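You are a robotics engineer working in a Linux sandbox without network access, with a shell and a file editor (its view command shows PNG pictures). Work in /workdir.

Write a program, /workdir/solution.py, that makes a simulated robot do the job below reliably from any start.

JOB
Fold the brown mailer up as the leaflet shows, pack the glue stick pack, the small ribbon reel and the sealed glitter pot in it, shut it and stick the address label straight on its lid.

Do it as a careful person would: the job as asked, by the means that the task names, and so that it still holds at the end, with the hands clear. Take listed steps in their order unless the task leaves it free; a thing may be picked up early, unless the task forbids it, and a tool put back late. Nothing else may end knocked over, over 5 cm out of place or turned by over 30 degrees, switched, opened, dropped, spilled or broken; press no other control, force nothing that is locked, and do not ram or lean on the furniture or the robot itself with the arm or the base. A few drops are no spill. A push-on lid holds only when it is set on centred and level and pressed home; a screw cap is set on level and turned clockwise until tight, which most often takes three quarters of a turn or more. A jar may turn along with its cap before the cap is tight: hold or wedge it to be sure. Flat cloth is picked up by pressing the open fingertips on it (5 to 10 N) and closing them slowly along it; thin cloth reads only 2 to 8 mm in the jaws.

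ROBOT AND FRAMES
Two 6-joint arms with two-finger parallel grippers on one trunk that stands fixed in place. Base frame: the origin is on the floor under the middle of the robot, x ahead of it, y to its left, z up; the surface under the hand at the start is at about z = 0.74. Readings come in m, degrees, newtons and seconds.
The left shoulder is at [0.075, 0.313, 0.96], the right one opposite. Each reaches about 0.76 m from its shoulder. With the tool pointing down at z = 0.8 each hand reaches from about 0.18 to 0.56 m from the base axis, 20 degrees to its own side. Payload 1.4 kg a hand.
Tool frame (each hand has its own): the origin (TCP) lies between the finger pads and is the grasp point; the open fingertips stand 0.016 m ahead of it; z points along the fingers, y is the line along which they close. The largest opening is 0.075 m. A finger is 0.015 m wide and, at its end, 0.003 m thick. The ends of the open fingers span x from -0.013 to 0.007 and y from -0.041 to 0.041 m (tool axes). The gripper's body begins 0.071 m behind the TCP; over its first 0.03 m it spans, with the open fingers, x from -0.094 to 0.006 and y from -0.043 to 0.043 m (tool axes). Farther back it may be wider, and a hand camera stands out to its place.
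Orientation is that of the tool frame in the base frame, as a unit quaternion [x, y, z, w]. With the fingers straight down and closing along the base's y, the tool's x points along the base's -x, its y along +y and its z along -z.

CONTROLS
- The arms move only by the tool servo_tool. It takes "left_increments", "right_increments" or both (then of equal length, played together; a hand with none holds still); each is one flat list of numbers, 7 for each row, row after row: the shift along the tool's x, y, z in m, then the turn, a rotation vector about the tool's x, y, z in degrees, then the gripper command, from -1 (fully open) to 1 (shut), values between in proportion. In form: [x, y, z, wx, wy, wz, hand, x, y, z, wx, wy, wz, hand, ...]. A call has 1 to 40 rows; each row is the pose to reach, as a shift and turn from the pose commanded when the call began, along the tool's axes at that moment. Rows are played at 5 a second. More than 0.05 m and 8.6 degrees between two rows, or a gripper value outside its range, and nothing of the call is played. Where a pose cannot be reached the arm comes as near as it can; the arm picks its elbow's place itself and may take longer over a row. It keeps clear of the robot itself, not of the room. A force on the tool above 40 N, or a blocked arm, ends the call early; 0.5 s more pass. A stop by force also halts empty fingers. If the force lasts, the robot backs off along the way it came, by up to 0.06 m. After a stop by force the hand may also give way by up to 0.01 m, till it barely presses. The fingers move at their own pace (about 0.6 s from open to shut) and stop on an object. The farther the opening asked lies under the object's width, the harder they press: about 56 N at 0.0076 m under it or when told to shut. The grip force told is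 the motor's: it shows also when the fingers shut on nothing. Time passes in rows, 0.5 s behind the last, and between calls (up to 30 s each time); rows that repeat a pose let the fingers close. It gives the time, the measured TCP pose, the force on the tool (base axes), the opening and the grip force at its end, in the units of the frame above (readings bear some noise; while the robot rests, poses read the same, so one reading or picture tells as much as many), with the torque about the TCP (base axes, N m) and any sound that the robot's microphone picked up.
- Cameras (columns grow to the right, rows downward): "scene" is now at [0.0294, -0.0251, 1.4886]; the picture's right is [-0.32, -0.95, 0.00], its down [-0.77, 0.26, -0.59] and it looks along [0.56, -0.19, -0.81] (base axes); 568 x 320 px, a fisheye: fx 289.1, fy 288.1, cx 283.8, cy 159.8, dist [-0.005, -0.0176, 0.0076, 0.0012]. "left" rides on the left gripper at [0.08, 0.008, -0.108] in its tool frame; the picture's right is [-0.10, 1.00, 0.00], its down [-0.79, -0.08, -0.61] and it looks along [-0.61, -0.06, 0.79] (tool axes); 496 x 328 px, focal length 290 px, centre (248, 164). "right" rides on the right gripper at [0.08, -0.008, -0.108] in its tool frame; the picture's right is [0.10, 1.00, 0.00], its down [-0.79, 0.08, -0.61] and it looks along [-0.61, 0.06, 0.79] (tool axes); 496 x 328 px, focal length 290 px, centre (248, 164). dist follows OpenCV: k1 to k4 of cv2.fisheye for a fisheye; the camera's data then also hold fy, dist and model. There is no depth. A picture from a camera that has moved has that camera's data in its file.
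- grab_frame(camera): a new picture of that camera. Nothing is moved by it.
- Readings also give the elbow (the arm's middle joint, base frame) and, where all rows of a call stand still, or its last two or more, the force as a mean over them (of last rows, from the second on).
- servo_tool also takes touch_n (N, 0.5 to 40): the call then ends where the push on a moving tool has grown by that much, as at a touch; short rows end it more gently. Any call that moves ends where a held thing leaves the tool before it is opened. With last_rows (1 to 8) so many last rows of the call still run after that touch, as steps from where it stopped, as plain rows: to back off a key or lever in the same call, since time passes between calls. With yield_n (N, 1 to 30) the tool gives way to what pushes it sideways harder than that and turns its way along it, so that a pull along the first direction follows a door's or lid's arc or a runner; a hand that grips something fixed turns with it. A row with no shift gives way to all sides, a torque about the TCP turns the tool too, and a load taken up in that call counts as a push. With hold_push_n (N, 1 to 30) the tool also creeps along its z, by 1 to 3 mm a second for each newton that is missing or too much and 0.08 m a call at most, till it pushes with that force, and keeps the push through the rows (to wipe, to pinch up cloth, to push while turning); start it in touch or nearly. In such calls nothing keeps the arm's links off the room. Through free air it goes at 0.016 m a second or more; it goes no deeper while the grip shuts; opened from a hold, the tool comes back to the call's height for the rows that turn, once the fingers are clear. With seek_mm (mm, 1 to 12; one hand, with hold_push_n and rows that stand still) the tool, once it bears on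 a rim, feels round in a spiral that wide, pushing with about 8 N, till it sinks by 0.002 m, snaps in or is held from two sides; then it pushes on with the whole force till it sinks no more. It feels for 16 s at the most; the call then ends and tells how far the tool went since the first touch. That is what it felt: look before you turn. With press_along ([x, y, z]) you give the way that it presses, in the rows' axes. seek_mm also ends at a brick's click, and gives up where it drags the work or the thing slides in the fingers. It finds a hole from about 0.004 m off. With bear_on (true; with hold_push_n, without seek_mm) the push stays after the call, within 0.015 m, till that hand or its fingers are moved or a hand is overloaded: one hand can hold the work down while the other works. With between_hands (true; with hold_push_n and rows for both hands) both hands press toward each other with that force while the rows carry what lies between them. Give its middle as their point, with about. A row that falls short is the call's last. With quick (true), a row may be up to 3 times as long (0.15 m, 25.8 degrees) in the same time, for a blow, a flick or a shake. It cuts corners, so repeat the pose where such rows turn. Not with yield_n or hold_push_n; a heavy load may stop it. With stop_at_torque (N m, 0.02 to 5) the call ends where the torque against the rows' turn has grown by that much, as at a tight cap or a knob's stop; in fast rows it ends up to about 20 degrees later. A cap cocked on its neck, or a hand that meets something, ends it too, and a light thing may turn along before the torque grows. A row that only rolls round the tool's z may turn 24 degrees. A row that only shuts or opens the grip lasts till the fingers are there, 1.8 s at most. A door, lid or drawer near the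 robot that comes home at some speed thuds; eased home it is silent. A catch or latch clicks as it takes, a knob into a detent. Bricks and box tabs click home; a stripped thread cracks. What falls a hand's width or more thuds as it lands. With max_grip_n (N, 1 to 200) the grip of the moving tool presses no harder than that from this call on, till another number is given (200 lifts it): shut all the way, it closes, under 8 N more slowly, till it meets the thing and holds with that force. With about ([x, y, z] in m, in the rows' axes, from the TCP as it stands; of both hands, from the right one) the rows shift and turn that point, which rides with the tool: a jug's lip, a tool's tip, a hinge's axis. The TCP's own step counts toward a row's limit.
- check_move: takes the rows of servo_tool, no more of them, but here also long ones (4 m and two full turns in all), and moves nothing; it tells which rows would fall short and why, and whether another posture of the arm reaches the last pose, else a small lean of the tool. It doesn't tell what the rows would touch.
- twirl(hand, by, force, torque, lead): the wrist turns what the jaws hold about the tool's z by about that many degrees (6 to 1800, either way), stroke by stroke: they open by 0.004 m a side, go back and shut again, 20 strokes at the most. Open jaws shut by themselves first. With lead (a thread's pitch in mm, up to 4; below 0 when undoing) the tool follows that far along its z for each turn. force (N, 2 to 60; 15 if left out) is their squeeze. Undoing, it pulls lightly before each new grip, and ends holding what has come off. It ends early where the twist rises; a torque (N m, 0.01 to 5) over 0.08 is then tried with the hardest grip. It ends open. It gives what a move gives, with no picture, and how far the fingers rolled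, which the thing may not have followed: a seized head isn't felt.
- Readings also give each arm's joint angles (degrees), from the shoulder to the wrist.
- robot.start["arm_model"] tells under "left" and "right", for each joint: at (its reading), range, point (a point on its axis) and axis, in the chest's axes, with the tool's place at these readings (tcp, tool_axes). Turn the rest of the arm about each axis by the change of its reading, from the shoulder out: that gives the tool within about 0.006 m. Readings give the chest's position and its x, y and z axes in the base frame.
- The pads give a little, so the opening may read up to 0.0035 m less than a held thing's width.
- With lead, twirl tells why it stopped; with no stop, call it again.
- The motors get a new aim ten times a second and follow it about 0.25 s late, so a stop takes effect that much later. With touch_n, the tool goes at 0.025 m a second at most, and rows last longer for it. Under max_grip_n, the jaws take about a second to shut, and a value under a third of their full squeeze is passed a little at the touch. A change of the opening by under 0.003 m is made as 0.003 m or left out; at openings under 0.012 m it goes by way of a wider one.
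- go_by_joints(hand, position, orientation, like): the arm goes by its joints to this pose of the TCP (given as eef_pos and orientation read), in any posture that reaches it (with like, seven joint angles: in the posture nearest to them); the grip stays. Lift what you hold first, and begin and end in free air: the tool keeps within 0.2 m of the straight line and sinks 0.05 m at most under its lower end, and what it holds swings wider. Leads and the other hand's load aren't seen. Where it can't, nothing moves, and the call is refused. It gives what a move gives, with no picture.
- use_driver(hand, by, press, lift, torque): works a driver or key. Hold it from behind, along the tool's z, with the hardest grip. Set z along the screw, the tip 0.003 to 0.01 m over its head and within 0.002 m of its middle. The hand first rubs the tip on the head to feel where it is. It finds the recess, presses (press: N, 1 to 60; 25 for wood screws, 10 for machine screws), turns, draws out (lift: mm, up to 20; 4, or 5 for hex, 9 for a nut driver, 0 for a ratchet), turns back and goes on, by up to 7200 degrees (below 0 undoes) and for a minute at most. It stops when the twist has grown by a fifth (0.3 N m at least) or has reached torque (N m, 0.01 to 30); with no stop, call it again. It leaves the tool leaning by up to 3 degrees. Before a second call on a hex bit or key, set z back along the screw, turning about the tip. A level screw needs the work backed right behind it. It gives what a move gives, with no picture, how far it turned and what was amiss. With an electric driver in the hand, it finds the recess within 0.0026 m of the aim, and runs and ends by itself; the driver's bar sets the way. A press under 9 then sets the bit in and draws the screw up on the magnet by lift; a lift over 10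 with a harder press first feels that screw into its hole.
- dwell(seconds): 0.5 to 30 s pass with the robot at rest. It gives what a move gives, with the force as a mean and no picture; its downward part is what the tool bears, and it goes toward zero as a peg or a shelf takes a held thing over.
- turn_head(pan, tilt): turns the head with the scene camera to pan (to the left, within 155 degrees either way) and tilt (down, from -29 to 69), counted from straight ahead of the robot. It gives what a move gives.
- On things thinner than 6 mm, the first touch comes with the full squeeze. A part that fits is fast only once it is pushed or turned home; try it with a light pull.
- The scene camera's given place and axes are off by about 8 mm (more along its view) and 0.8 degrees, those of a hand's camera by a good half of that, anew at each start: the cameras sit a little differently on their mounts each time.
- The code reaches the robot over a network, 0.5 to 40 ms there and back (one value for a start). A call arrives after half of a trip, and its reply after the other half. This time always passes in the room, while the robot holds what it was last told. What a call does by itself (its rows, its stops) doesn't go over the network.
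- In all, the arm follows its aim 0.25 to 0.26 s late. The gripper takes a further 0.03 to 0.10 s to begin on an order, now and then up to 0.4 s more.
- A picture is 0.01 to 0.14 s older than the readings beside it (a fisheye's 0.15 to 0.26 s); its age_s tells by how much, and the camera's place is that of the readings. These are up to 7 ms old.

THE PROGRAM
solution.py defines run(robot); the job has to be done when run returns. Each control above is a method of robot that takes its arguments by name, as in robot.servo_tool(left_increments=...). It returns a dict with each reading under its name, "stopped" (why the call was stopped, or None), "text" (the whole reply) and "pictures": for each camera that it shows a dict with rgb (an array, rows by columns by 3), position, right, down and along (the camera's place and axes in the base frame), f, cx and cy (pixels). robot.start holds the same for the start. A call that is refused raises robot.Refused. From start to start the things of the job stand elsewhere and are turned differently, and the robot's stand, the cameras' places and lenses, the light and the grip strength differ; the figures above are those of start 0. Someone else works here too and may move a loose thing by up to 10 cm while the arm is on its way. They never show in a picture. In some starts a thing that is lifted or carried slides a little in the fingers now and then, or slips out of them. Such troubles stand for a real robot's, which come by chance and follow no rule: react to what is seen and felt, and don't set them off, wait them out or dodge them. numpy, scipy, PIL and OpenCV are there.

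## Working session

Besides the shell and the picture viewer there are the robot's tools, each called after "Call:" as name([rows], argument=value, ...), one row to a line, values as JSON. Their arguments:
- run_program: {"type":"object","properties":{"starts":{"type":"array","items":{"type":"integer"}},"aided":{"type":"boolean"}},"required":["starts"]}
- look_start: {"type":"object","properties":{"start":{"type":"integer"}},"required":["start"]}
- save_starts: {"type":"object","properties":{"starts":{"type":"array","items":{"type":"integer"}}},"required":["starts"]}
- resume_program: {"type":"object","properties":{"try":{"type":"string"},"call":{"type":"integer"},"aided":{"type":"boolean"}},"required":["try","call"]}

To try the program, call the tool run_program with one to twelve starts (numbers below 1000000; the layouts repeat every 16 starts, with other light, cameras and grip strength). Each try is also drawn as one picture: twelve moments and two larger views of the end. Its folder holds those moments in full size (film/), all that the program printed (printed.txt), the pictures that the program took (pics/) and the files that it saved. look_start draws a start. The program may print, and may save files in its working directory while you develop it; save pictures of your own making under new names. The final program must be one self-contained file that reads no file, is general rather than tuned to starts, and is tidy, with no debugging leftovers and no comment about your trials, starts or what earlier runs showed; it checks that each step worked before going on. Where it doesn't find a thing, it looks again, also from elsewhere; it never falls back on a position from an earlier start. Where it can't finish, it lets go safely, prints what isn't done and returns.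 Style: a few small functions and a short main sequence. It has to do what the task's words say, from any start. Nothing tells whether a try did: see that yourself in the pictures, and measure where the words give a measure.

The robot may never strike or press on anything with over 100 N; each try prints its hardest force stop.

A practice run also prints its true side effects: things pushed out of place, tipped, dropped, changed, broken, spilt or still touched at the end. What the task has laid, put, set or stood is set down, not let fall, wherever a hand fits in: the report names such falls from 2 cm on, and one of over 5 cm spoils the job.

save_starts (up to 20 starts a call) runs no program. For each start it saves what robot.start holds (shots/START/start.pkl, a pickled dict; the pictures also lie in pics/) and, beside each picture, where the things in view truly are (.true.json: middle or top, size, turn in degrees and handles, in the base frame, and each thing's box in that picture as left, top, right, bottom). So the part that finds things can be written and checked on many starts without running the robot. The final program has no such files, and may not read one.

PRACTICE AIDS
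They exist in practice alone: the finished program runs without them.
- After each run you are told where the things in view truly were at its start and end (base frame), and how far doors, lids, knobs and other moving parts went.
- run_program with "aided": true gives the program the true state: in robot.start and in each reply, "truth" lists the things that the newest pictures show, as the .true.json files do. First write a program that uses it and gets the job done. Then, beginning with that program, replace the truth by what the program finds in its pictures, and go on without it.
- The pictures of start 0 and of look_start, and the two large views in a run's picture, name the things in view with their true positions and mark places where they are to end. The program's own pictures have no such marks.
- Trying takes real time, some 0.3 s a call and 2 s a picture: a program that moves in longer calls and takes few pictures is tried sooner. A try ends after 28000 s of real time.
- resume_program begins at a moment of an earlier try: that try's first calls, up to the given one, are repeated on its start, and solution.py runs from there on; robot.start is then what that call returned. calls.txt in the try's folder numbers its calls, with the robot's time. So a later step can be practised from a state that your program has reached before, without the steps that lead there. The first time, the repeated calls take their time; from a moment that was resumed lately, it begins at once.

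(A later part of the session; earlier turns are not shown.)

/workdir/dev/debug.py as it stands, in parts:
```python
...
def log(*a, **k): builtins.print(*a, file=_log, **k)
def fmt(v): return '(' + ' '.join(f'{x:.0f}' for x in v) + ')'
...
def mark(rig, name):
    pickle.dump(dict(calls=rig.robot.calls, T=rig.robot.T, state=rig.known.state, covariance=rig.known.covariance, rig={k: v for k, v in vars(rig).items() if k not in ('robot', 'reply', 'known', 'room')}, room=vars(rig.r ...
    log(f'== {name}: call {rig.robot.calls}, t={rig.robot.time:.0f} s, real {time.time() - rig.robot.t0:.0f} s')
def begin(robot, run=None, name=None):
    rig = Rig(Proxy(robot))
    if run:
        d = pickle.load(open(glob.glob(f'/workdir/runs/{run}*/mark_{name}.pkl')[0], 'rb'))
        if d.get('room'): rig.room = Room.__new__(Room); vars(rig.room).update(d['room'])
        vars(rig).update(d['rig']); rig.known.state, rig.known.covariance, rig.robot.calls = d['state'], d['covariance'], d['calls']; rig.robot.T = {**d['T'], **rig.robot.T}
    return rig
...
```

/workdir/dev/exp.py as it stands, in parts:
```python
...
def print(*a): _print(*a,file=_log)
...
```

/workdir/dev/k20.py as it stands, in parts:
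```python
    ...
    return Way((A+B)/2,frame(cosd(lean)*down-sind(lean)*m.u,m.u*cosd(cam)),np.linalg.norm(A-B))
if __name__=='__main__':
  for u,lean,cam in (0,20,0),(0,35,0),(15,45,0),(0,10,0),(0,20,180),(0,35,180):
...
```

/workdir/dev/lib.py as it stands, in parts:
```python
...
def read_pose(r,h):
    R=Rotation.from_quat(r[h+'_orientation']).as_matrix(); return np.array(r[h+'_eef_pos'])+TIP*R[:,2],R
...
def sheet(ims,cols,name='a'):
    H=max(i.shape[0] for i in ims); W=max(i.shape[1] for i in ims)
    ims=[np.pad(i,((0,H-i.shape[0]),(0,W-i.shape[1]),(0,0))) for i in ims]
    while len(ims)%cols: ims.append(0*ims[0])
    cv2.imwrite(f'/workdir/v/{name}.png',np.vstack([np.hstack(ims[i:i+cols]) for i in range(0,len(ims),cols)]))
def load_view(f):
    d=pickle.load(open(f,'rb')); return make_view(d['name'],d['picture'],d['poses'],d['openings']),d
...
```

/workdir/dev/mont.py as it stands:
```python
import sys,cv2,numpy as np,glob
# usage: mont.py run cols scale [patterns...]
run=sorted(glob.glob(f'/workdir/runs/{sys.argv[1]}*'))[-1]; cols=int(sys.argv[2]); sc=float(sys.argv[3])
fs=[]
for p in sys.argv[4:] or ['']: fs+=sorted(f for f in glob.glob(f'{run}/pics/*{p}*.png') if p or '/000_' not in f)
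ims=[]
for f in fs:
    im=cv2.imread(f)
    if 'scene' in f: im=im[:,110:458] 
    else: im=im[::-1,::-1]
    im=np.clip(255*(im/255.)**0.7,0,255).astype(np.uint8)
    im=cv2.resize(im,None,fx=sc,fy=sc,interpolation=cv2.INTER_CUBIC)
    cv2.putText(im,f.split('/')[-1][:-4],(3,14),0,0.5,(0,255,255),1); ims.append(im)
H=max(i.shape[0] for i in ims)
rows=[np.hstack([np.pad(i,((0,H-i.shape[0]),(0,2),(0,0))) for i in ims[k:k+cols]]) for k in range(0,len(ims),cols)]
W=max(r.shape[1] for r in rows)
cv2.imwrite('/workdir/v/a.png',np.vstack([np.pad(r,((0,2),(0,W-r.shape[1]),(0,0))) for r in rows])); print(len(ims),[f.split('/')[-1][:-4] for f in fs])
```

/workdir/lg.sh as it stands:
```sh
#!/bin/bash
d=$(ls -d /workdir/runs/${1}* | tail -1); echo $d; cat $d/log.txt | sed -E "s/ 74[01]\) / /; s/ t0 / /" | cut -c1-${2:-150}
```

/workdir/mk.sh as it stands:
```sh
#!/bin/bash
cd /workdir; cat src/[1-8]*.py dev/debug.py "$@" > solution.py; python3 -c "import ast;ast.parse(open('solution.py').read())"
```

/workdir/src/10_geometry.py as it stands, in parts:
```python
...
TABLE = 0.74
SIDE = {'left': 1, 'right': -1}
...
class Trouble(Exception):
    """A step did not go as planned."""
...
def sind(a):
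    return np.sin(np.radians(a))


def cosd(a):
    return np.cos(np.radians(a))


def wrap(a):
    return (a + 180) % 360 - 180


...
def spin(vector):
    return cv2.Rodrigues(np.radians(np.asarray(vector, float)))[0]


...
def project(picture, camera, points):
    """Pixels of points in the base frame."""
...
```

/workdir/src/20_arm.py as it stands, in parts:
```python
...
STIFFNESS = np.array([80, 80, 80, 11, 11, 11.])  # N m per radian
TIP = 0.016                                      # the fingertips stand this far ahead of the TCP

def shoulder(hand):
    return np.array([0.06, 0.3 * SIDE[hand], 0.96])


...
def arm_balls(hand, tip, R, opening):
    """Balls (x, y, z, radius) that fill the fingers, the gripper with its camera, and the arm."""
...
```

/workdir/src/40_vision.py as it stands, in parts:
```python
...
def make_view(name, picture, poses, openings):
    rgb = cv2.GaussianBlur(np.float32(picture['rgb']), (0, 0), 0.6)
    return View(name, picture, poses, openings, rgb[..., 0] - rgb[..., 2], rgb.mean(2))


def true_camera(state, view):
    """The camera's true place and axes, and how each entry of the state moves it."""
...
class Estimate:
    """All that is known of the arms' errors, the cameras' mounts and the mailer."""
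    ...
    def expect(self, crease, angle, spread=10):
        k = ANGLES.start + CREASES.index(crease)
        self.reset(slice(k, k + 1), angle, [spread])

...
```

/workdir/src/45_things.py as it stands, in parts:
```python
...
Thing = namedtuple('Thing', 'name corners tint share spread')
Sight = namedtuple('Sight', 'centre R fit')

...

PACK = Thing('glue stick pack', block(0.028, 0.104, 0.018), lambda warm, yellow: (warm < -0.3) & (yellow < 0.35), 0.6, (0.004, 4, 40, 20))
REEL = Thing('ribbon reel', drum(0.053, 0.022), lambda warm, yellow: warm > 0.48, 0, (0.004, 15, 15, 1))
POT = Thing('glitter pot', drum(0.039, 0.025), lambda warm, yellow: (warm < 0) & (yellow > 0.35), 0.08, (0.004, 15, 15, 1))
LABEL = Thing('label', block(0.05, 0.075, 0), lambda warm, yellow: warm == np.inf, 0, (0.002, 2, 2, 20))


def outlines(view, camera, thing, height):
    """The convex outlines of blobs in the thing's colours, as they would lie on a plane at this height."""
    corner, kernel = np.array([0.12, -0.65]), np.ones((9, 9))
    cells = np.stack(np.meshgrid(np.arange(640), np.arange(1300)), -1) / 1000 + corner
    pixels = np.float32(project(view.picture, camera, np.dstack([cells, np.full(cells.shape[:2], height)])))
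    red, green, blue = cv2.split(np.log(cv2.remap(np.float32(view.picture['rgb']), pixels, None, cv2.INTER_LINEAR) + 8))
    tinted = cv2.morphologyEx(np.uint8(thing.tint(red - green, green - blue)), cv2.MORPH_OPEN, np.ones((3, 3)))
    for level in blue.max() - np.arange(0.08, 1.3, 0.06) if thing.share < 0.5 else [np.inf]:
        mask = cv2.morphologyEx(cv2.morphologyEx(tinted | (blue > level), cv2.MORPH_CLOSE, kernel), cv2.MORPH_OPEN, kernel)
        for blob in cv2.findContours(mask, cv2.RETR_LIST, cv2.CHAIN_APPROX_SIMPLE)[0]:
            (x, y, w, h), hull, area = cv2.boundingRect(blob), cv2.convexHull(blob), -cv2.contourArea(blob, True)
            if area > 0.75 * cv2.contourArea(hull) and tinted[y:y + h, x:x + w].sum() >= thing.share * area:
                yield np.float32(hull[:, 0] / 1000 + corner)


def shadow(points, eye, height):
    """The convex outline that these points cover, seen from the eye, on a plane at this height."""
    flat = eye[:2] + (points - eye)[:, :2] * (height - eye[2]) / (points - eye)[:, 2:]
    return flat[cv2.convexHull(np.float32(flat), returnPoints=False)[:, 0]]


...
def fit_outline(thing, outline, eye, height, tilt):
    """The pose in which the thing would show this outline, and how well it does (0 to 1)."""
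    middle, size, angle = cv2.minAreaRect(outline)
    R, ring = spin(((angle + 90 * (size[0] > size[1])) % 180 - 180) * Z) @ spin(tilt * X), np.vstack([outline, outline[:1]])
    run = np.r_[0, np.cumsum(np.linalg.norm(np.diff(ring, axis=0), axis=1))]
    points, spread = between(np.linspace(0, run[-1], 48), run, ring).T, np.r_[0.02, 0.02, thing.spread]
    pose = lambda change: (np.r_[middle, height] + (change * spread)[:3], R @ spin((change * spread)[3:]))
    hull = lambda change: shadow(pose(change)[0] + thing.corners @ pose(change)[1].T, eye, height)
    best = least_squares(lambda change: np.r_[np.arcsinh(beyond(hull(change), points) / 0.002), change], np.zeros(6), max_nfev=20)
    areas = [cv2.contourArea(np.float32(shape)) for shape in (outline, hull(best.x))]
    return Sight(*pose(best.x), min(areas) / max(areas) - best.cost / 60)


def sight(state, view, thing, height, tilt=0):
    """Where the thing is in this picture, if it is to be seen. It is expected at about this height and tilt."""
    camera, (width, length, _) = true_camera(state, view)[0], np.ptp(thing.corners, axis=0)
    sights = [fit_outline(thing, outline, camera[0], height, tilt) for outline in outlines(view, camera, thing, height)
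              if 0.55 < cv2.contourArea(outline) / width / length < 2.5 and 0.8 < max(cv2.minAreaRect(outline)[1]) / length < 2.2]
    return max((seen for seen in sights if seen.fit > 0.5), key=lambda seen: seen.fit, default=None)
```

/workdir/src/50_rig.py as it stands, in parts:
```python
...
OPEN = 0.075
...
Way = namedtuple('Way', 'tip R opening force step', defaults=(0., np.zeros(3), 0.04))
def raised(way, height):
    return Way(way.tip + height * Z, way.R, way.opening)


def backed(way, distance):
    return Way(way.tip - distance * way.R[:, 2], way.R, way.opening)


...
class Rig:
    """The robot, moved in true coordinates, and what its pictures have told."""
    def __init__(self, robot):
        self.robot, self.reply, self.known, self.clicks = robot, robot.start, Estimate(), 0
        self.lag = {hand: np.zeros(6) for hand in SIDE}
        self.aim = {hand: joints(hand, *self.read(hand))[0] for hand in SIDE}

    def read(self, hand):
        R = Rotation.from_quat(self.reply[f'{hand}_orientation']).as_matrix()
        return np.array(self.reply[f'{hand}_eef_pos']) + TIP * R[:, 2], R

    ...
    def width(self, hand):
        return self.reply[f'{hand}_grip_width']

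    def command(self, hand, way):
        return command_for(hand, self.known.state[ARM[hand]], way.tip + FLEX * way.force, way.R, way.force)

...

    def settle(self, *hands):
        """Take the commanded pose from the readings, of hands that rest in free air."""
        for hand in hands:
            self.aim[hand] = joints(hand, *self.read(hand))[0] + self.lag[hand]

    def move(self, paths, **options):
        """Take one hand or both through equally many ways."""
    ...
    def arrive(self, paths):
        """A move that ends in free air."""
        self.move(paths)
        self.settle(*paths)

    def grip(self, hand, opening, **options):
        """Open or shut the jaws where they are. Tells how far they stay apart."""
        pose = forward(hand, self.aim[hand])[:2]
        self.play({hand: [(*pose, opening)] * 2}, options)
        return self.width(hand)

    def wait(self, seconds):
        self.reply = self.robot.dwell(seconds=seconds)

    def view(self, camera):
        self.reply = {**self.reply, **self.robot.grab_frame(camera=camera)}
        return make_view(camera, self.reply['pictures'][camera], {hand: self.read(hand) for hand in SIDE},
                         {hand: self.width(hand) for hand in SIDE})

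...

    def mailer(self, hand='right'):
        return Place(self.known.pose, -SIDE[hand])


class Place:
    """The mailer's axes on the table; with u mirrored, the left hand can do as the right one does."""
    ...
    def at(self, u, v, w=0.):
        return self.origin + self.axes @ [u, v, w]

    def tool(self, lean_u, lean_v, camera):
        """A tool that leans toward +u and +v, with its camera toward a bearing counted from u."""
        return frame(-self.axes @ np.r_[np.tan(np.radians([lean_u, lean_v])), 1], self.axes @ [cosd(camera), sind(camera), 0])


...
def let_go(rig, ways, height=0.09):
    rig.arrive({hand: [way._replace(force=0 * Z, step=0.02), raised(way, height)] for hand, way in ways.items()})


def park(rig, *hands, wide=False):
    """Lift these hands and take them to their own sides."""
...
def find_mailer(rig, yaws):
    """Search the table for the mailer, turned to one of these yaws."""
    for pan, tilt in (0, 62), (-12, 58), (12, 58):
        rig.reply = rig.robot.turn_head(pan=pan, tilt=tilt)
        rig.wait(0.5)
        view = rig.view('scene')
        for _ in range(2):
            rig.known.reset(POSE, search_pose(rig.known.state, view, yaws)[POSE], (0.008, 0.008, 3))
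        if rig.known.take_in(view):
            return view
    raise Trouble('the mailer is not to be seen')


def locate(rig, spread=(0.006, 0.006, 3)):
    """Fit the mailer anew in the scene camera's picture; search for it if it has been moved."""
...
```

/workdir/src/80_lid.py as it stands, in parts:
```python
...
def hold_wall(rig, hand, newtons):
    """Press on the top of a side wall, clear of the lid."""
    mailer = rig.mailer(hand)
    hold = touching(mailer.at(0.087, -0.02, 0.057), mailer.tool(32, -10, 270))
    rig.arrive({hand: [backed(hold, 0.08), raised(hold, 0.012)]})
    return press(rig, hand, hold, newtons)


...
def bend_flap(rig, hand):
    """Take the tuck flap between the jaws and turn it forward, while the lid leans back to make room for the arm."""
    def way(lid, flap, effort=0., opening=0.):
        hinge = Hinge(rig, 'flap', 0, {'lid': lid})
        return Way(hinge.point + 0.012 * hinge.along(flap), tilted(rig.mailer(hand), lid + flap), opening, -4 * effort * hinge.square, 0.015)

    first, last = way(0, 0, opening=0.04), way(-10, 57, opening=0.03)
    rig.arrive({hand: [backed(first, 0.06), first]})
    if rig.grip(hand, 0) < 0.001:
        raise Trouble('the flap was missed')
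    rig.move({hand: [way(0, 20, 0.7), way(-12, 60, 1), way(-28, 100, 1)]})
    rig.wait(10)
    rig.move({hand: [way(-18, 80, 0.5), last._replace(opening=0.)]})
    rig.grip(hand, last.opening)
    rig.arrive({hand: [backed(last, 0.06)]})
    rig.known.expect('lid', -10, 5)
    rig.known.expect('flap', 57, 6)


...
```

View /workdir/v/a.png

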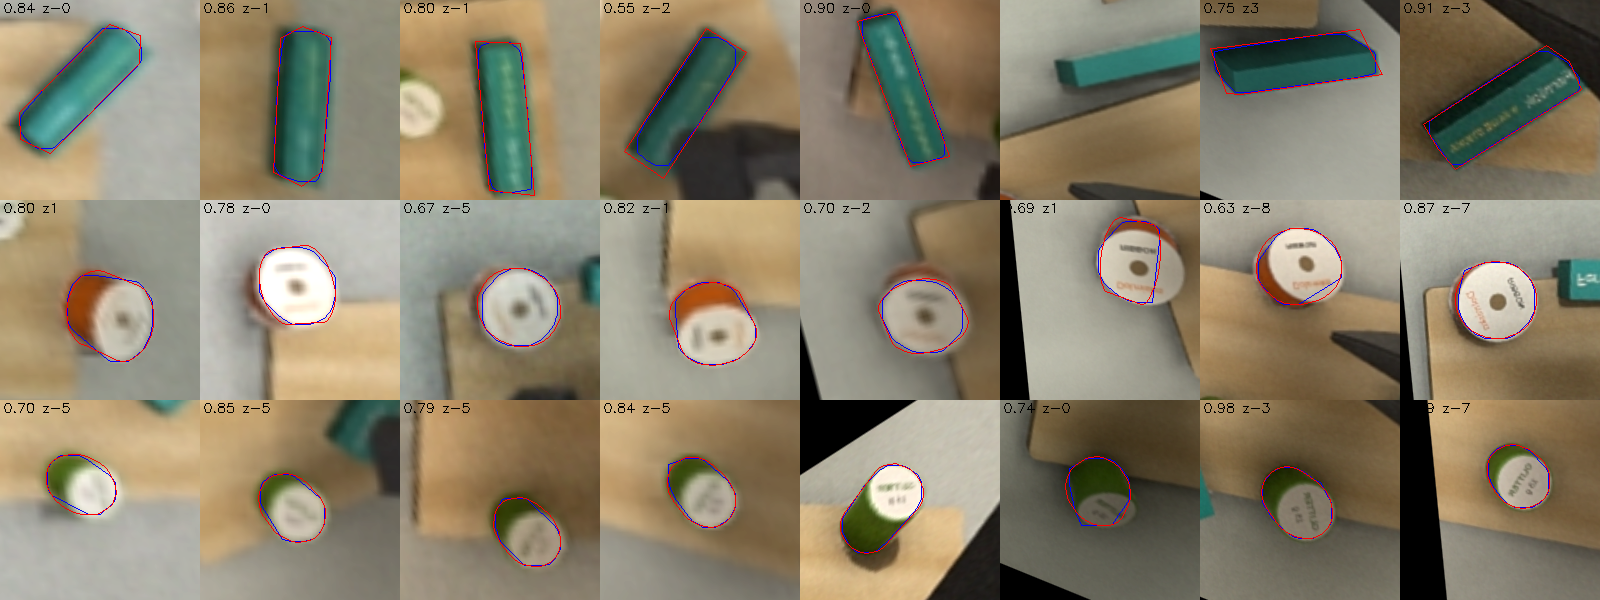

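```bash
cd /workdir && python3 - <<'E'
import re
p='src/45_things.py'; s=open(p).read()
s=s.replace('''def outlines(view, camera, thing, height):
    """The convex outlines of blobs in the thing's colours, as they would lie on a plane at this height."""
    corner, kernel = np.array([0.12, -0.65]), np.ones((9, 9))
    cells = np.stack(np.meshgrid(np.arange(640), np.arange(1300)), -1) / 1000 + corner
    pixels = np.float32(project(view.picture, camera, np.dstack([cells, np.full(cells.shape[:2], height)])))
''','''def outlines(view, camera, thing, near, reach):
    """The convex outlines of blobs in the thing's colours, as they would lie on a level plane round a point."""
    corner, kernel = near[:2] - reach, np.ones((9, 9))
    cells = np.stack(np.meshgrid(*[np.arange(0, 2 * reach, 0.001)] * 2), -1) + corner
    pixels = np.float32(project(view.picture, camera, np.dstack([cells, np.full(cells.shape[:2], near[2])])))
''')
s=s.replace('''    R, ring = spin(((angle + 90 * (size[0] > size[1])) % 180 - 180) * Z) @ spin(tilt * X), np.vstack([outline, outline[:1]])
''','''    start, ring = np.r_[middle, height, (angle + 90 * (size[0] > size[1])) % 180 - 180, tilt, 0], np.vstack([outline, outline[:1]])
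''')
s=s.replace('''    pose = lambda change: (np.r_[middle, height] + (change * spread)[:3], R @ spin((change * spread)[3:]))
    hull = lambda change: shadow(pose(change)[0] + thing.corners @ pose(change)[1].T, eye, height)
    best =''','''
    def hull(change):
        pose = start + change * spread
        return shadow(pose[:3] + Rotation.from_euler('ZXY', pose[3:], degrees=True).apply(thing.corners), eye, height)

    best =''')
s=s.replace('''    return Sight(*pose(best.x), min(areas) / max(areas) - best.cost / 60)''','''    pose = start + best.x * spread
    return Sight(pose[:3], pose[3], min(areas) / max(areas) - best.cost / 60)''')
s=s.replace("'centre R fit'","'centre yaw fit'").replace('(0.004, 4, 40, 20)','(0.004, 20, 4, 40)').replace('(0.004, 15, 15, 1)','(0.004, 1, 15, 15)').replace('(0.002, 2, 2, 20)','(0.002, 20, 2, 2)')
s=s.replace('''def sight(state, view, thing, height, tilt=0):
    """Where the thing is in this picture, if it is to be seen. It is expected at about this height and tilt."""''','''def sight(state, view, thing, near, reach, tilt=0):
    """Where the picture shows the thing, within reach of a point and at about its height; None if nowhere."""''')
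s=s.replace('camera[0], height, tilt) for outline in outlines(view, camera, thing, height)','camera[0], near[2], tilt) for outline in outlines(view, camera, thing, near, reach)')
open(p,'w').write(s)
p='src/80_lid.py'; s=open(p).read()
s=s.replace("way(-10, 57, opening=0.03)","way(-27, 57, opening=0.03)").replace("way(-12, 60, 1), way(-28, 100, 1)]","way(-15, 60, 1), way(-42, 100, 1)]").replace("way(-18, 80, 0.5)","way(-34, 80, 0.5)").replace("expect('lid', -10, 5)","expect('lid', -26, 5)")
open(p,'w').write(s)
p='src/20_arm.py'; s=open(p).read()
s=s.rstrip('\n')+'''


def gap_to_stand(hand, tip, R, opening):
    balls = arm_balls(hand, tip, R, opening)
    return (np.hypot(*np.maximum(balls[:, [0, 2]] - STAND, 0).T) - balls[:, 3]).min()

'''
s=s.replace("TIP = 0.016 ","STAND = np.array([0.15, 0.85])                   # how far forward and up the robot's stand reaches\nTIP = 0.016 ")
open(p,'w').write(s)
p='src/50_rig.py'; s=open(p).read()
s=s.replace('''    def settle(self''','''    def ease(self, hand, ways):
        """How well these ways are in reach: the degrees left to the joints or the millimetres to the stand, up to 20."""
        return min(20, *(min(self.command(hand, way)[1], 1000 * gap_to_stand(hand, *way[:3]) - 15) for way in ways))

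    def settle(self''')
s=s.replace('''    def mailer(self, hand''','''    def spot(self, camera, thing, near, reach, tilt=0):
        return sight(self.known.state, self.view(camera), thing, np.asarray(near), reach, tilt)

    def mailer(self, hand''')
open(p,'w').write(s)
E
cat > src/85_pack.py <<'E'


# ---------------------------------------------------------------- packing

BOARD = 0.012
BEDS = {PACK.name: (0.0, 0.028), REEL.name: (-0.026, -0.016), POT.name: (0.034, -0.018)}


def leaning(heading, lean, tilt=0):
    """A tool that leans toward its camera, which points to this heading, and is tilted about that direction."""
    return spin(heading * Z) @ spin(tilt * X) @ Place([0, 0, 0]).tool(lean, 0, 0)


def search(rig, thing, near, reach):
    """Look for a thing with the scene camera, turned this way and that."""
    for pan, tilt in (0, 62), (25 * np.sign(near[1]), 60), (45 * np.sign(near[1]), 50):
        rig.turn_head(pan, tilt)
        seen = rig.spot('scene', thing, near, reach)
        if seen:
            return seen
    raise Trouble(f'the {thing.name} is not to be seen')


def hovering(way):
    return Way(way.tip + way.R @ [0.015, 0, -0.06], way.R, OPEN)


def grasp_of(rig, thing, seen):
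    """The way to take an item, and the lean of the tool in it."""
    tip = np.r_[seen.centre[:2], TABLE + 0.003 + BOARD * (seen.centre[2] > TABLE + thing.corners[:, 2].max() + 0.004)]
    home = np.degrees(np.arctan2(*(shoulder('left') - tip)[1::-1]))
    if thing is PACK:
        choices = [(seen.yaw + turn, lean, tilt, abs(lean - 15) / 3 + abs(tilt) / 2) for turn in (-90, 90) for lean in (0, 15, 30) for tilt in (-15, 0, 15)]
    else:
        choices = [(home + turn, lean, 0, abs(lean - 22) / 2 + abs(turn) / 15) for turn in range(-100, 101, 20) for lean in (12, 22, 32)]
    ways = [(Way(tip + (seen.centre[2] - tip[2]) * np.tan(np.radians(lean)) * -np.array([cosd(heading), sind(heading), 0]) * 0.5,
                 leaning(heading, lean, tilt), min(OPEN, np.ptp(thing.corners[:, 0]) + 0.03), step=0.012), lean, cost)
            for heading, lean, tilt, cost in choices]
    return max(ways, key=lambda choice: rig.ease('left', [choice[0], hovering(choice[0])]) - choice[2])[:2]


def pick(rig, thing):
    """Take an item with the left hand, once its camera shows the item where it is expected. Tells the tool's lean."""
    park(rig, 'left', wide=True)
    seen = search(rig, thing, [0.45, 0.25, TABLE + 0.022], 0.36)
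    for _ in range(4):
        way, lean = grasp_of(rig, thing, seen)
        rig.arrive({'left': [raised(hovering(way), 0.03), hovering(way)]})
        before, seen = seen, rig.spot('left', thing, [*seen.centre[:2], TABLE + 0.022], 0.17)
        if not seen:
            raise Trouble(f'the {thing.name} is no longer there')
        if np.linalg.norm(seen.centre - before.centre) < 0.02 and (thing is not PACK or abs(sind(seen.yaw - before.yaw)) < 0.15):
            break
    way, lean = grasp_of(rig, thing, seen)
    rig.move({'left': [backed(way, 0.04), way]})
    if not 0.015 < rig.grip('left', 0, max_grip_n=20) < 0.065:
        rig.grip('left', OPEN)
        raise Trouble(f'the {thing.name} was missed')
    rig.arrive({'left': [Way(way.tip + 0.02 * Z, way.R, step=0.015), Way(way.tip + 0.075 * Z, way.R)]})
    return lean


def lay_in(rig, thing, lean):
    """Bring the held item in over the front wall and set it down in its place."""
    mailer, (u, v) = rig.mailer(), BEDS[thing.name]
    R = leaning(rig.known.pose[2] + 180, lean, -18) if thing is PACK else leaning(rig.known.pose[2] + 270, lean)
    way = lambda v, w, opening=0., newtons=0: Way(mailer.at(u, v, w), R, opening, -newtons * Z, 0.04 if v < -0.06 else 0.012 if w > 0.02 else 0.005)
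    rig.arrive({'left': [way(-0.08, 0.09), way(min(v, 0.01), 0.075)]})
    rig.view('left')
    rig.move({'left': [way(min(v, 0.01), 0.05), way(v, 0.022), way(v, 0.004, 0, 1.5)]})
    opening = rig.width('left') + 0.009
    rig.grip('left', opening, max_grip_n=200)
    rig.arrive({'left': [way(v, 0.03, opening), way(min(v, 0.01), 0.07, opening), way(-0.08, 0.09, opening)]})
E
python3 - <<'E'
p='/workdir/src/50_rig.py'; s=open(p).read()
s=s.replace('''    def view(self, camera):''','''    def turn_head(self, pan, tilt):
        if np.abs(np.subtract(self.head, (pan, tilt))).max() > 1:
            self.reply, self.head = self.robot.turn_head(pan=float(pan), tilt=float(tilt)), (pan, tilt)
            self.wait(0.5)

    def view(self, camera):''')
s=s.replace("self.known, self.clicks = robot, robot.start, Estimate(), 0","self.known, self.clicks, self.head = robot, robot.start, Estimate(), 0, (0, 0)")
s=s.replace('''        rig.reply = rig.robot.turn_head(pan=pan, tilt=tilt)
        rig.wait(0.5)
''','''        rig.turn_head(pan, tilt)
''')
open(p,'w').write(s)
E
cat >> dev/debug.py <<'E'
TRUE = {'glue stick pack': 'glue stick pack', 'ribbon reel': 'small ribbon reel', 'glitter pot': 'sealed glitter pot', 'label': 'address label'}
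_spot = Rig.spot
def _dbg_spot(rig, camera, thing, *a, **k):
    s = _spot(rig, camera, thing, *a, **k); t = rig.robot.T.get(TRUE[thing.name])
    log(f'{rig.robot.calls}   spot {camera} {thing.name}:', s and f'{fmt(s.centre * 1000)} y{s.yaw:.1f} f{s.fit:.2f}', t and f"| {fmt(np.array(t['centre']) * 1000)} y{t['yaw']:.0f} t{t['tilt']}"); return s
Rig.spot = _dbg_spot
def items(rig):
    m = rig.robot.T.get('brown mailer')
    if m:
        p = Place([*m['centre'][:2], m['yaw']])
        log('   items', ' '.join(f"{k.split()[-1]}{fmt(p.axes.T @ (t['centre'] - p.origin) * 1000)} y{wrap(t['yaw'] - m['yaw']):.0f} t{t['tilt']}" for k in TRUE.values() for t in [rig.robot.T.get(k)] if t))
E
cat > dev/r27.py <<'E'
def test(robot):
    rig = begin(robot, '077', 'wings')
    hold = hold_wall(rig, 'left', 14); bend_flap(rig, 'right'); let_go(rig, {'left': hold}, 0.03); park(rig, *SIDE); locate(rig)
    mark(rig, 'flap')
    for thing in PACK, REEL, POT:
        lean = pick(rig, thing); log('lean', lean)
        lay_in(rig, thing, lean); rig.view('left'); park(rig, 'left'); locate(rig); items(rig)
        mark(rig, thing.name.split()[-1])
E
./mk.sh dev/r27.py
```

```text
(no output)
```

Call:
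resume_program(try="077_start9", call=270, aided=true)

```text
start 9: the program ran to its end; ended at 660 s after 33 calls; force stops 0; side effects: none; picture: runs/088_start9/film.png
truly, at the start (base frame, m): brown mailer middle [0.428, 0.02, 0.741], turned -122.0 degrees; glue stick pack middle [0.567, 0.437, 0.757], turned -169.0 degrees; brown mailer inside top [0.431, 0.018, 0.743], turned -122.0 degrees; small ribbon reel middle [0.495, 0.286, 0.764], turned 36.0 degrees; sealed glitter pot middle [0.448, 0.405, 0.765], turned 146.0 degrees; address label middle [0.488, -0.289, 0.815], turned -122.0 degrees; label feeder middle [0.527, -0.314, 0.777], turned -122.0 degrees; brown mailer right inner wall middle [0.336, -0.128, 0.741], turned to -0.0 degrees (shut 90.0, open 0.0); brown mailer right wall top middle [0.351, -0.103, 0.741], turned to -0.0 degrees (shut 90.0, open 0.0); order parts board middle [0.49, 0.346, 0.746], turned -90.0 degrees; brown mailer right back ear middle [0.436, -0.112, 0.741], turned to 0.0 degrees (shut 90.0, open 0.0); brown mailer right outer wall middle [0.367, -0.078, 0.741], turned to -0.0 degrees (shut 90.0, open 0.0); brown mailer right lid wing middle [0.509, -0.144, 0.741], turned to 0.0 degrees (shut 90.0, open 0.0); brown mailer right front ear middle [0.306, -0.031, 0.741], turned to -0.0 degrees (shut 90.0, open 0.0)
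truly, at the end (base frame, m): brown mailer middle [0.396, -0.019, 0.741], turned -91.0 degrees; glue stick pack middle [0.424, -0.019, 0.752], turned 88.0 degrees; brown mailer inside top [0.4, -0.019, 0.743], turned -91.0 degrees; small ribbon reel middle [0.504, 0.305, 0.764], turned 36.0 degrees; sealed glitter pot middle [0.448, 0.405, 0.765], turned 146.0 degrees; address label middle [0.474, -0.299, 0.815], turned -114.0 degrees; order parts board middle [0.49, 0.346, 0.746], turned -90.0 degrees; brown mailer left wall top middle [0.397, 0.066, 0.795], turned to 88.0 degrees (shut 90.0, open 0.0); brown mailer left lid wing middle [0.448, 0.057, 0.849], turned to 91.1 degrees (shut 90.0, open 0.0); brown mailer left inner wall middle [0.397, 0.062, 0.769], turned to 91.2 degrees (shut 90.0, open 0.0); brown mailer right wall top middle [0.394, -0.104, 0.795], turned to 85.9 degrees (shut 90.0, open 0.0); brown mailer right lid wing middle [0.445, -0.096, 0.849], turned to 91.0 degrees (shut 90.0, open 0.0); brown mailer right outer wall middle [0.394, -0.107, 0.768], turned to 89.5 degrees (shut 90.0, open 0.0); brown mailer lid middle [0.464, -0.02, 0.842], turned to -18.3 degrees (shut 90.0, open 0.0); brown mailer right inner wall middle [0.394, -0.1, 0.769], turned to 93.3 degrees (shut 90.0, open 0.0); brown mailer back wall middle [0.448, -0.02, 0.768], turned to 89.3 degrees (shut 90.0, open 0.0)
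truly, parts that move: brown mailer right inner wall turns from 90 (shut) to 0 (open) degrees: -0 at the start, -0 to 93.3 on the way, 93.3 at the end; brown mailer right wall top turns from 90 (shut) to 0 (open) degrees: -0 at the start, -0 to 86.1 on the way, 85.9 at the end; brown mailer right back ear turns from 90 (shut) to 0 (open) degrees: 0 at the start, 0 to 0 on the way, 0 at the end; brown mailer right outer wall turns from 90 (shut) to 0 (open) degrees: -0 at the start, -0 to 89.5 on the way, 89.5 at the end; brown mailer right lid wing turns from 90 (shut) to 0 (open) degrees: 0 at the start, 0 to 91.1 on the way, 91 at the end; brown mailer right front ear turns from 90 (shut) to 0 (open) degrees: -0 at the start, -0 to 89.4 on the way, 89.4 at the end; brown mailer left lid wing turns from 90 (shut) to 0 (open) degrees: 2.4 at the start, 2.4 to 172 on the way, 91.1 at the end; brown mailer left wall top turns from 90 (shut) to 0 (open) degrees: 88.3 at the start, 87.9 to 88.3 on the way, 88 at the end
```

```bash
cd /workdir && ./lg.sh 0 170; python3 dev/mont.py 088 4 0.9 left
```

```text
/workdir/runs/088_start9
271 arrive: l(-82 -17 74) e(3 -1 3) F(-0 -1 0) w0 | (392 -19 -91 back=90 front=90 LbackE=89 LfrontE=89 Linner=91 Louter=90 Ltop=88 Lwing=91 lid=1 RbackE=89 RfrontE=89 Rin
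272 press: l(-87 -18 53) e(-3 -2 -6) F(0 -0 13) w0 | (392 -19 742) -91 
273 arrive: r(-2 49 166) e(-2 -2 0) F(-1 1 -0) w40 | (392 -19 742) -91 
274 grip r(-1 48 164) F(2 -4 0) w2.0/50N | (392 -19 742) -91 lid=0
275 bend_flap: r(1 112 135) e(1 5 0) F(1 -1 2) w2/50N | (393 -19 742) -90 back=85 flap=97 lid=-34
276 wait 10 | (393 -19 -91 lid=-36
277 bend_flap: r(-0 90 154) e(-0 0 -0) F(-0 1 -1) w2/50N | (393 -19 742) -91 back=88 flap=55 lid=-23
278 grip r(-0 91 154) F(-1 -0 1) w30.3/0N | (393 -19 -91 lid=-18
279 arrive: r(30 66 197) e(-3 1 1) F(1 0 -1) w30 | (393 -19 -91 
280 arrive: l(-85 -14 89) e(-0 2 -1) F(2 2 -1) w0 | (393 -19 -91 
281 arrive: l(-321 -159 191) e(-4 -2 1) F(1 -2 -2) w0 r(288 -144 191) e(5 -0 1) F(-1 0 -1) w30 | (393 -19 -91 
282   look scene ok n399 0.71  (401 -21 -91) front=89~1 back=90~1 lid=-26~2 flap=57~6 LfrontE=89~2 LbackE=89~2 Louter=90~1 Ltop=88~1 Linner=90~1 Lwing=87~2 RfrontE=90~1 R
== flap: call 282, t=0 s, real 111 s
283 arrive: l(-533 -188 208) e(4 2 -2) F(2 -2 -2) w0 | (393 -19 -91 
286   spot scene glue stick pack: (571 430 761) y-78.9 f0.82 | (567 437 757) y-169 t21
287 arrive: l(-446 132 68) e(1 -2 -1) F(-1 1 1) w75 | (393 -19 -91 
288   spot left glue stick pack: (573 439 760) y-79.3 f0.88 | (567 437 757) y-169 t21
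289 pick: l(-466 164 18) e(-3 -1 3) F(-1 4 -1) w58 | (393 -19 -91 
290 grip l(-464 165 18) F(-2 6 1) w29.9/19N | (393 -19 -91 
291 arrive: l(-464 161 82) e(-2 -3 -8) F(0 -1 -2) w30/19N | (393 -19 -91 
lean 15
292 arrive: l(-2 13 74) e(-2 3 -1) F(-1 -1 0) w30/19N | (393 -19 -91 
294 lay_in: l(0 31 11) e(0 3 7) F(1 1 4) w30/19N | (393 -19 -91 
295 grip l(0 31 10) F(-1 -2 5) w38.4/0N | (396 -19 -91 
296 arrive: l(3 -77 90) e(3 3 -0) F(2 2 -0) w39 | (396 -19 -91 
298 arrive: l(-320 -160 193) e(-2 -3 3) F(1 -1 -0) w39 | (396 -19 -91 
299   look scene ok n353 0.79  (404 -20 -91) front=88~1 back=90~1 lid=-24~1 flap=57~6 LfrontE=89~2 LbackE=89~2 Louter=90~1 Ltop=88~1 Linner=90~1 Lwing=87~1 RfrontE=90~1 R
   items pack(-0 28 12) y179 reel(-307 94 24) y127 t0 pot(-425 45 25) y-123 t0 label(279 83 75) y-23 t0
== pack: call 299, t=0 s, real 188 s
300 arrive: l(-535 -190 213) e(1 5 3) F(-1 1 -0) w39 | (396 -19 -91 
301   spot scene ribbon reel: (507 283 764) y-90.0 f0.80 | (495 286 764) y36 t0
302 arrive: l(-309 63 62) e(-3 0 -4) F(-1 3 0) w74 | (396 -19 -91 
303   spot left ribbon reel: None | (504 305 764) y36 t0
Traceback (most recent call last):
  File "solution.py", line 1499, in run
    try: test(robot)
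         ~~~~^^^^^^^
  File "solution.py", line 1521, in test
    lean = pick(rig, thing); log('lean', lean)
  File "solution.py", line 1400, in pick
    raise Trouble(f'the {thing.name} is no longer there')
<run_path>.Trouble: the ribbon reel is no longer there

4 ['354_left', '359_left', '363_left', '369_left']
```

View /workdir/v/a.png

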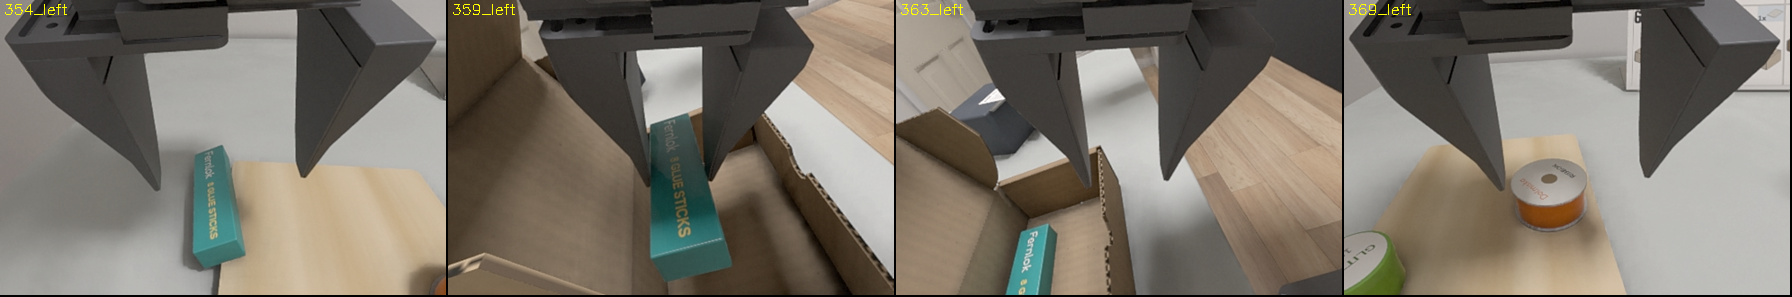

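```bash
cd /workdir && cat > dev/t3.py <<'E'
exec(open('/workdir/dev/lib.py').read())
import json
ims=[]
def add(rgb,c,r=70):
    rgb=np.float32(cv2.getRectSubPix(rgb,(2*r,2*r),tuple(map(float,c)))); L=np.log(cv2.GaussianBlur(rgb,(0,0),1.5)+8)
    p=L[...,0]-2*L[...,1]+L[...,2]; g=np.linalg.norm(np.gradient(np.log(cv2.GaussianBlur(rgb,(0,0),0.8)+8),axis=(0,1)),axis=(0,3))
    f=lambda a:cv2.resize(np.clip(a,0,255).astype(np.uint8),(180,180))
    ims.append(np.vstack([f(rgb[...,::-1]*1.3),f(np.dstack([128+(p-np.median(p))*600]*3)),f(np.dstack([g*2500]*3))]))
v,d=load_view('/workdir/runs/088_start9/view0303.pkl'); add(v.picture['rgb'],project(v.picture,true_camera(d['state'],v)[0],np.array([.51,.305,.764])))
for s in 12,13,2,3,4,6,7,14,15:
    st=pickle.load(open(f'/workdir/shots/{s}/start.pkl','rb')); T={t['name']:t for t in json.load(open(f'/workdir/shots/{s}/pics/000_left.true.json'))['things']}
    b=T['small ribbon reel']['box']; add(st['pictures']['left']['rgb'],((b[0]+b[2])/2,(b[1]+b[3])/2),50)
sheet(ims,10)
E
python3 dev/t3.py
```

```text
(no output)
```

View /workdir/v/a.png

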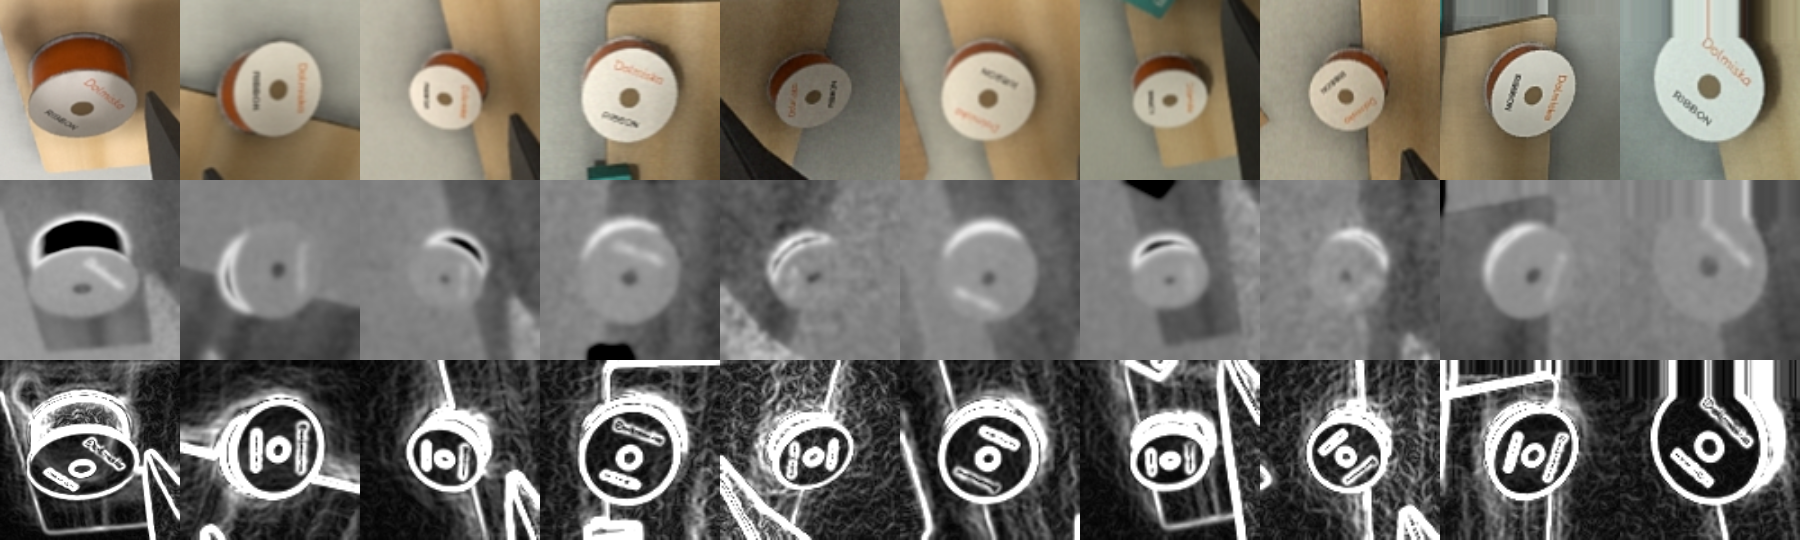

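```bash
cd /workdir && python3 - <<'E'
p='src/45_things.py'; s=open(p).read()
s=s.replace('''def outlines(view''','''def white_masks(red, blue):
    """Guesses at what is white: all above some brightness, or the small pale patches that edges enclose."""
    for drop in np.arange(0.08, 1.3, 0.06):
        yield blue > blue.max() - drop
    slope = np.linalg.norm(np.gradient(cv2.GaussianBlur(np.dstack([red, blue]), (0, 0), 0.8), axis=(0, 1)), axis=(0, 3))
    for least in 0.018, 0.028, 0.045:
        _, patches, stats, _ = cv2.connectedComponentsWithStats(np.uint8(slope < least), connectivity=4)
        small = (stats[:, cv2.CC_STAT_AREA] > 80) & (stats[:, cv2.CC_STAT_AREA] < 5000)
        yield cv2.dilate(np.uint8(small[patches] & (red - blue < 0.35) & (slope < least)), np.ones((5, 5))) > 0


def outlines(view''')
s=s.replace('''    for level in blue.max() - np.arange(0.08, 1.3, 0.06) if thing.share < 0.5 else [np.inf]:
        mask = cv2.morphologyEx(cv2.morphologyEx(tinted | (blue > level),''','''    for white in white_masks(red, blue) if thing.share < 0.5 else [False]:
        mask = cv2.morphologyEx(cv2.morphologyEx(tinted | white,''')
open(p,'w').write(s)
E
cat > dev/t1.py <<'E'
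exec(open('/workdir/dev/lib.py').read())
import json
TH={'glue stick pack':PACK,'small ribbon reel':REEL,'sealed glitter pot':POT,'address label':LABEL}
def crop(state,v,th,c,height=0.762,tilt=0):
    cam=true_camera(state,v)[0]; n=180; cell=0.0007
    g=(np.stack(np.meshgrid(np.arange(n),np.arange(n)),-1)-n/2)*cell+c[:2]
    px=np.float32(project(v.picture,cam,np.dstack([g,np.full((n,n),height)])))
    im=np.clip(cv2.remap(v.picture['rgb'],px,None,cv2.INTER_LINEAR)[...,::-1]*1.3,0,255).astype(np.uint8)
    P=lambda q:np.int32((q-c[:2])/cell+n/2); near=np.r_[c[:2],height]
    s=sight(state,v,th,near,0.17,tilt)
    if s:
        for o in outlines(v,cam,th,near,0.17):
            if np.linalg.norm(o.mean(0)-s.centre[:2])<0.03 and cv2.contourArea(o)>0.0005 and fit_outline(th,o,cam[0],height,tilt).fit==s.fit: cv2.polylines(im,[P(o)],True,(255,0,0),1)
        cv2.circle(im,tuple(map(int,P(s.centre[:2]))),2,(0,0,255),-1); e=(s.centre-c)*1000
        cv2.putText(im,f'{s.fit:.2f} {e[0]:.0f},{e[1]:.0f},{e[2]:.0f} y{s.yaw:.0f}',(3,12),0,0.42,(0,0,255),1)
    return im
def from_run(f,n,**k):
    v,d=load_view(f); return crop(d['state'],v,TH[n],np.array(d['truth'][n]['centre']),**k)
if __name__=='__main__':
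  ims=[from_run(f'/workdir/runs/{f}.pkl',n) for f,n in (('088_start9/view0303','small ribbon reel'),('085_start9/view0319','small ribbon reel'),('085_start9/view0319','sealed glitter pot'),('088_start9/view0288','glue stick pack'))]
  ims+=[from_run(f'/workdir/runs/{f}.pkl','address label',height=0.815) for f in ('085_start9/view0308','085_start9/view0310','085_start9/view0312','086_start9/view0308')]
  ims+=[from_run('/workdir/runs/086_start9/view0321.pkl','address label',height=0.862,tilt=-29),from_run('/workdir/runs/088_start9/view0299.pkl','glue stick pack',height=0.752)]
  for n,L in ('small ribbon reel',(1,2,3,4,6,7,12,13,14,15)),('sealed glitter pot',(0,3,4,5,6,7,8,10,12,13)):
    for s in L:
        st=pickle.load(open(f'/workdir/shots/{s}/start.pkl','rb')); T={t['name']:t for t in json.load(open(f'/workdir/shots/{s}/pics/000_left.true.json'))['things']}
        v=make_view('left',st['pictures']['left'],{h:read_pose(st,h) for h in SIDE},{h:0.075 for h in SIDE})
        ims.append(crop(Estimate().state,v,TH[n],np.array(T[n]['centre'])))
  sheet(ims,10)
E
time python3 dev/t1.py
```

```text
real	0m10.259s
user	0m9.122s
sys	0m0.805s
```

View /workdir/v/a.png

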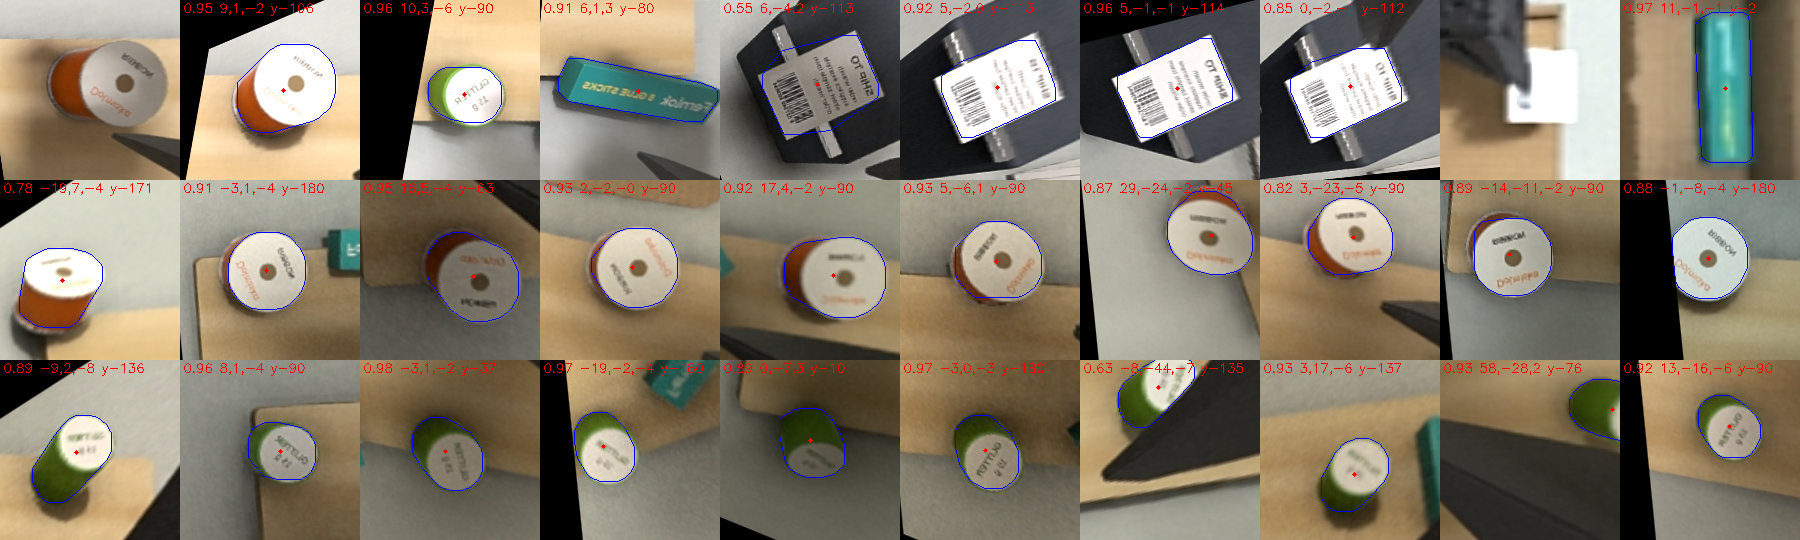

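```bash
cd /workdir && cat > dev/t4.py <<'E'
exec(open('/workdir/dev/lib.py').read())
v,d=load_view(sys.argv[1]); th=eval(sys.argv[2]); near=np.array(eval(sys.argv[3])); reach=0.09; camera=true_camera(d['state'],v)[0]
cells = np.stack(np.meshgrid(*[np.arange(0, 2 * reach, 0.001)] * 2), -1) + near[:2]-reach
pixels = np.float32(project(v.picture, camera, np.dstack([cells, np.full(cells.shape[:2], near[2])])))
rgb=cv2.remap(np.float32(v.picture['rgb']), pixels, None, cv2.INTER_LINEAR); red, green, blue = cv2.split(np.log(rgb + 8))
g=lambda m:np.dstack([np.clip(m,0,255).astype(np.uint8)]*3)
sheet([np.uint8(rgb[...,::-1]),g(th.tint(red-green,green-blue)*255),g((red-green)*400),g((red-blue)*400)]+[g(m*255) for m in list(white_masks(red,blue))[-3:]],7)
print((red-green)[90,30:150:6],(red-blue)[90,30:150:6],sep='\n')
E
python3 dev/t4.py runs/088_start9/view0303.pkl REEL "[.51,.305,.762]"
```

```text
[0.16 0.18 0.18 0.2  0.17 0.78 0.81 0.8  0.09 0.1  0.12 0.05 0.05 0.2  0.06 0.06 0.06 0.06 0.14 0.16]
[0.43 0.45 0.46 0.48 0.34 1.9  2.07 2.19 0.15 0.14 0.18 0.1  0.11 0.49 0.14 0.14 0.14 0.14 0.35 0.48]
```

View /workdir/v/a.png

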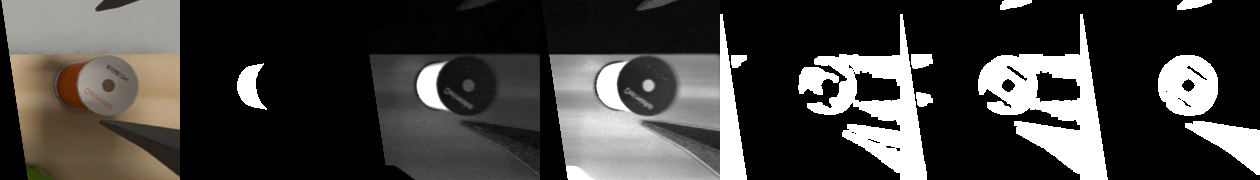

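```bash
cd /workdir && python3 - <<'E'
p='src/45_things.py'; s=open(p).read()
s=s.replace('''    for least in 0.018, 0.028, 0.045:
''','''    pale = (red - blue < 0.35) & (blue > np.percentile(blue, 90) - 0.6)
    for least in 0.02, 0.03, 0.045, 0.07:
''').replace("small[patches] & (red - blue < 0.35) & (slope < least)","small[patches] & pale & (slope < least)")
open(p,'w').write(s)
E
python3 - <<'E'
__name__='x'
exec(open('/workdir/dev/t1.py').read())
v,d=load_view('/workdir/runs/088_start9/view0303.pkl'); print(sight(d['state'],v,REEL,np.array([.507,.283,.762]),0.17))
E
cat > dev/r27.py <<'E'
def test(robot):
    rig = begin(robot, '088', 'pack')
    for thing in REEL, POT:
        lean = pick(rig, thing); log('lean', lean)
        lay_in(rig, thing, lean); rig.view('left'); park(rig, 'left'); locate(rig); items(rig)
        mark(rig, thing.name.split()[-1])
E
./mk.sh dev/r27.py
```

```text
Sight(centre=array([0.51, 0.3 , 0.76]), yaw=np.float64(-90.0181668253683), fit=np.float64(0.9285212018271756))
```

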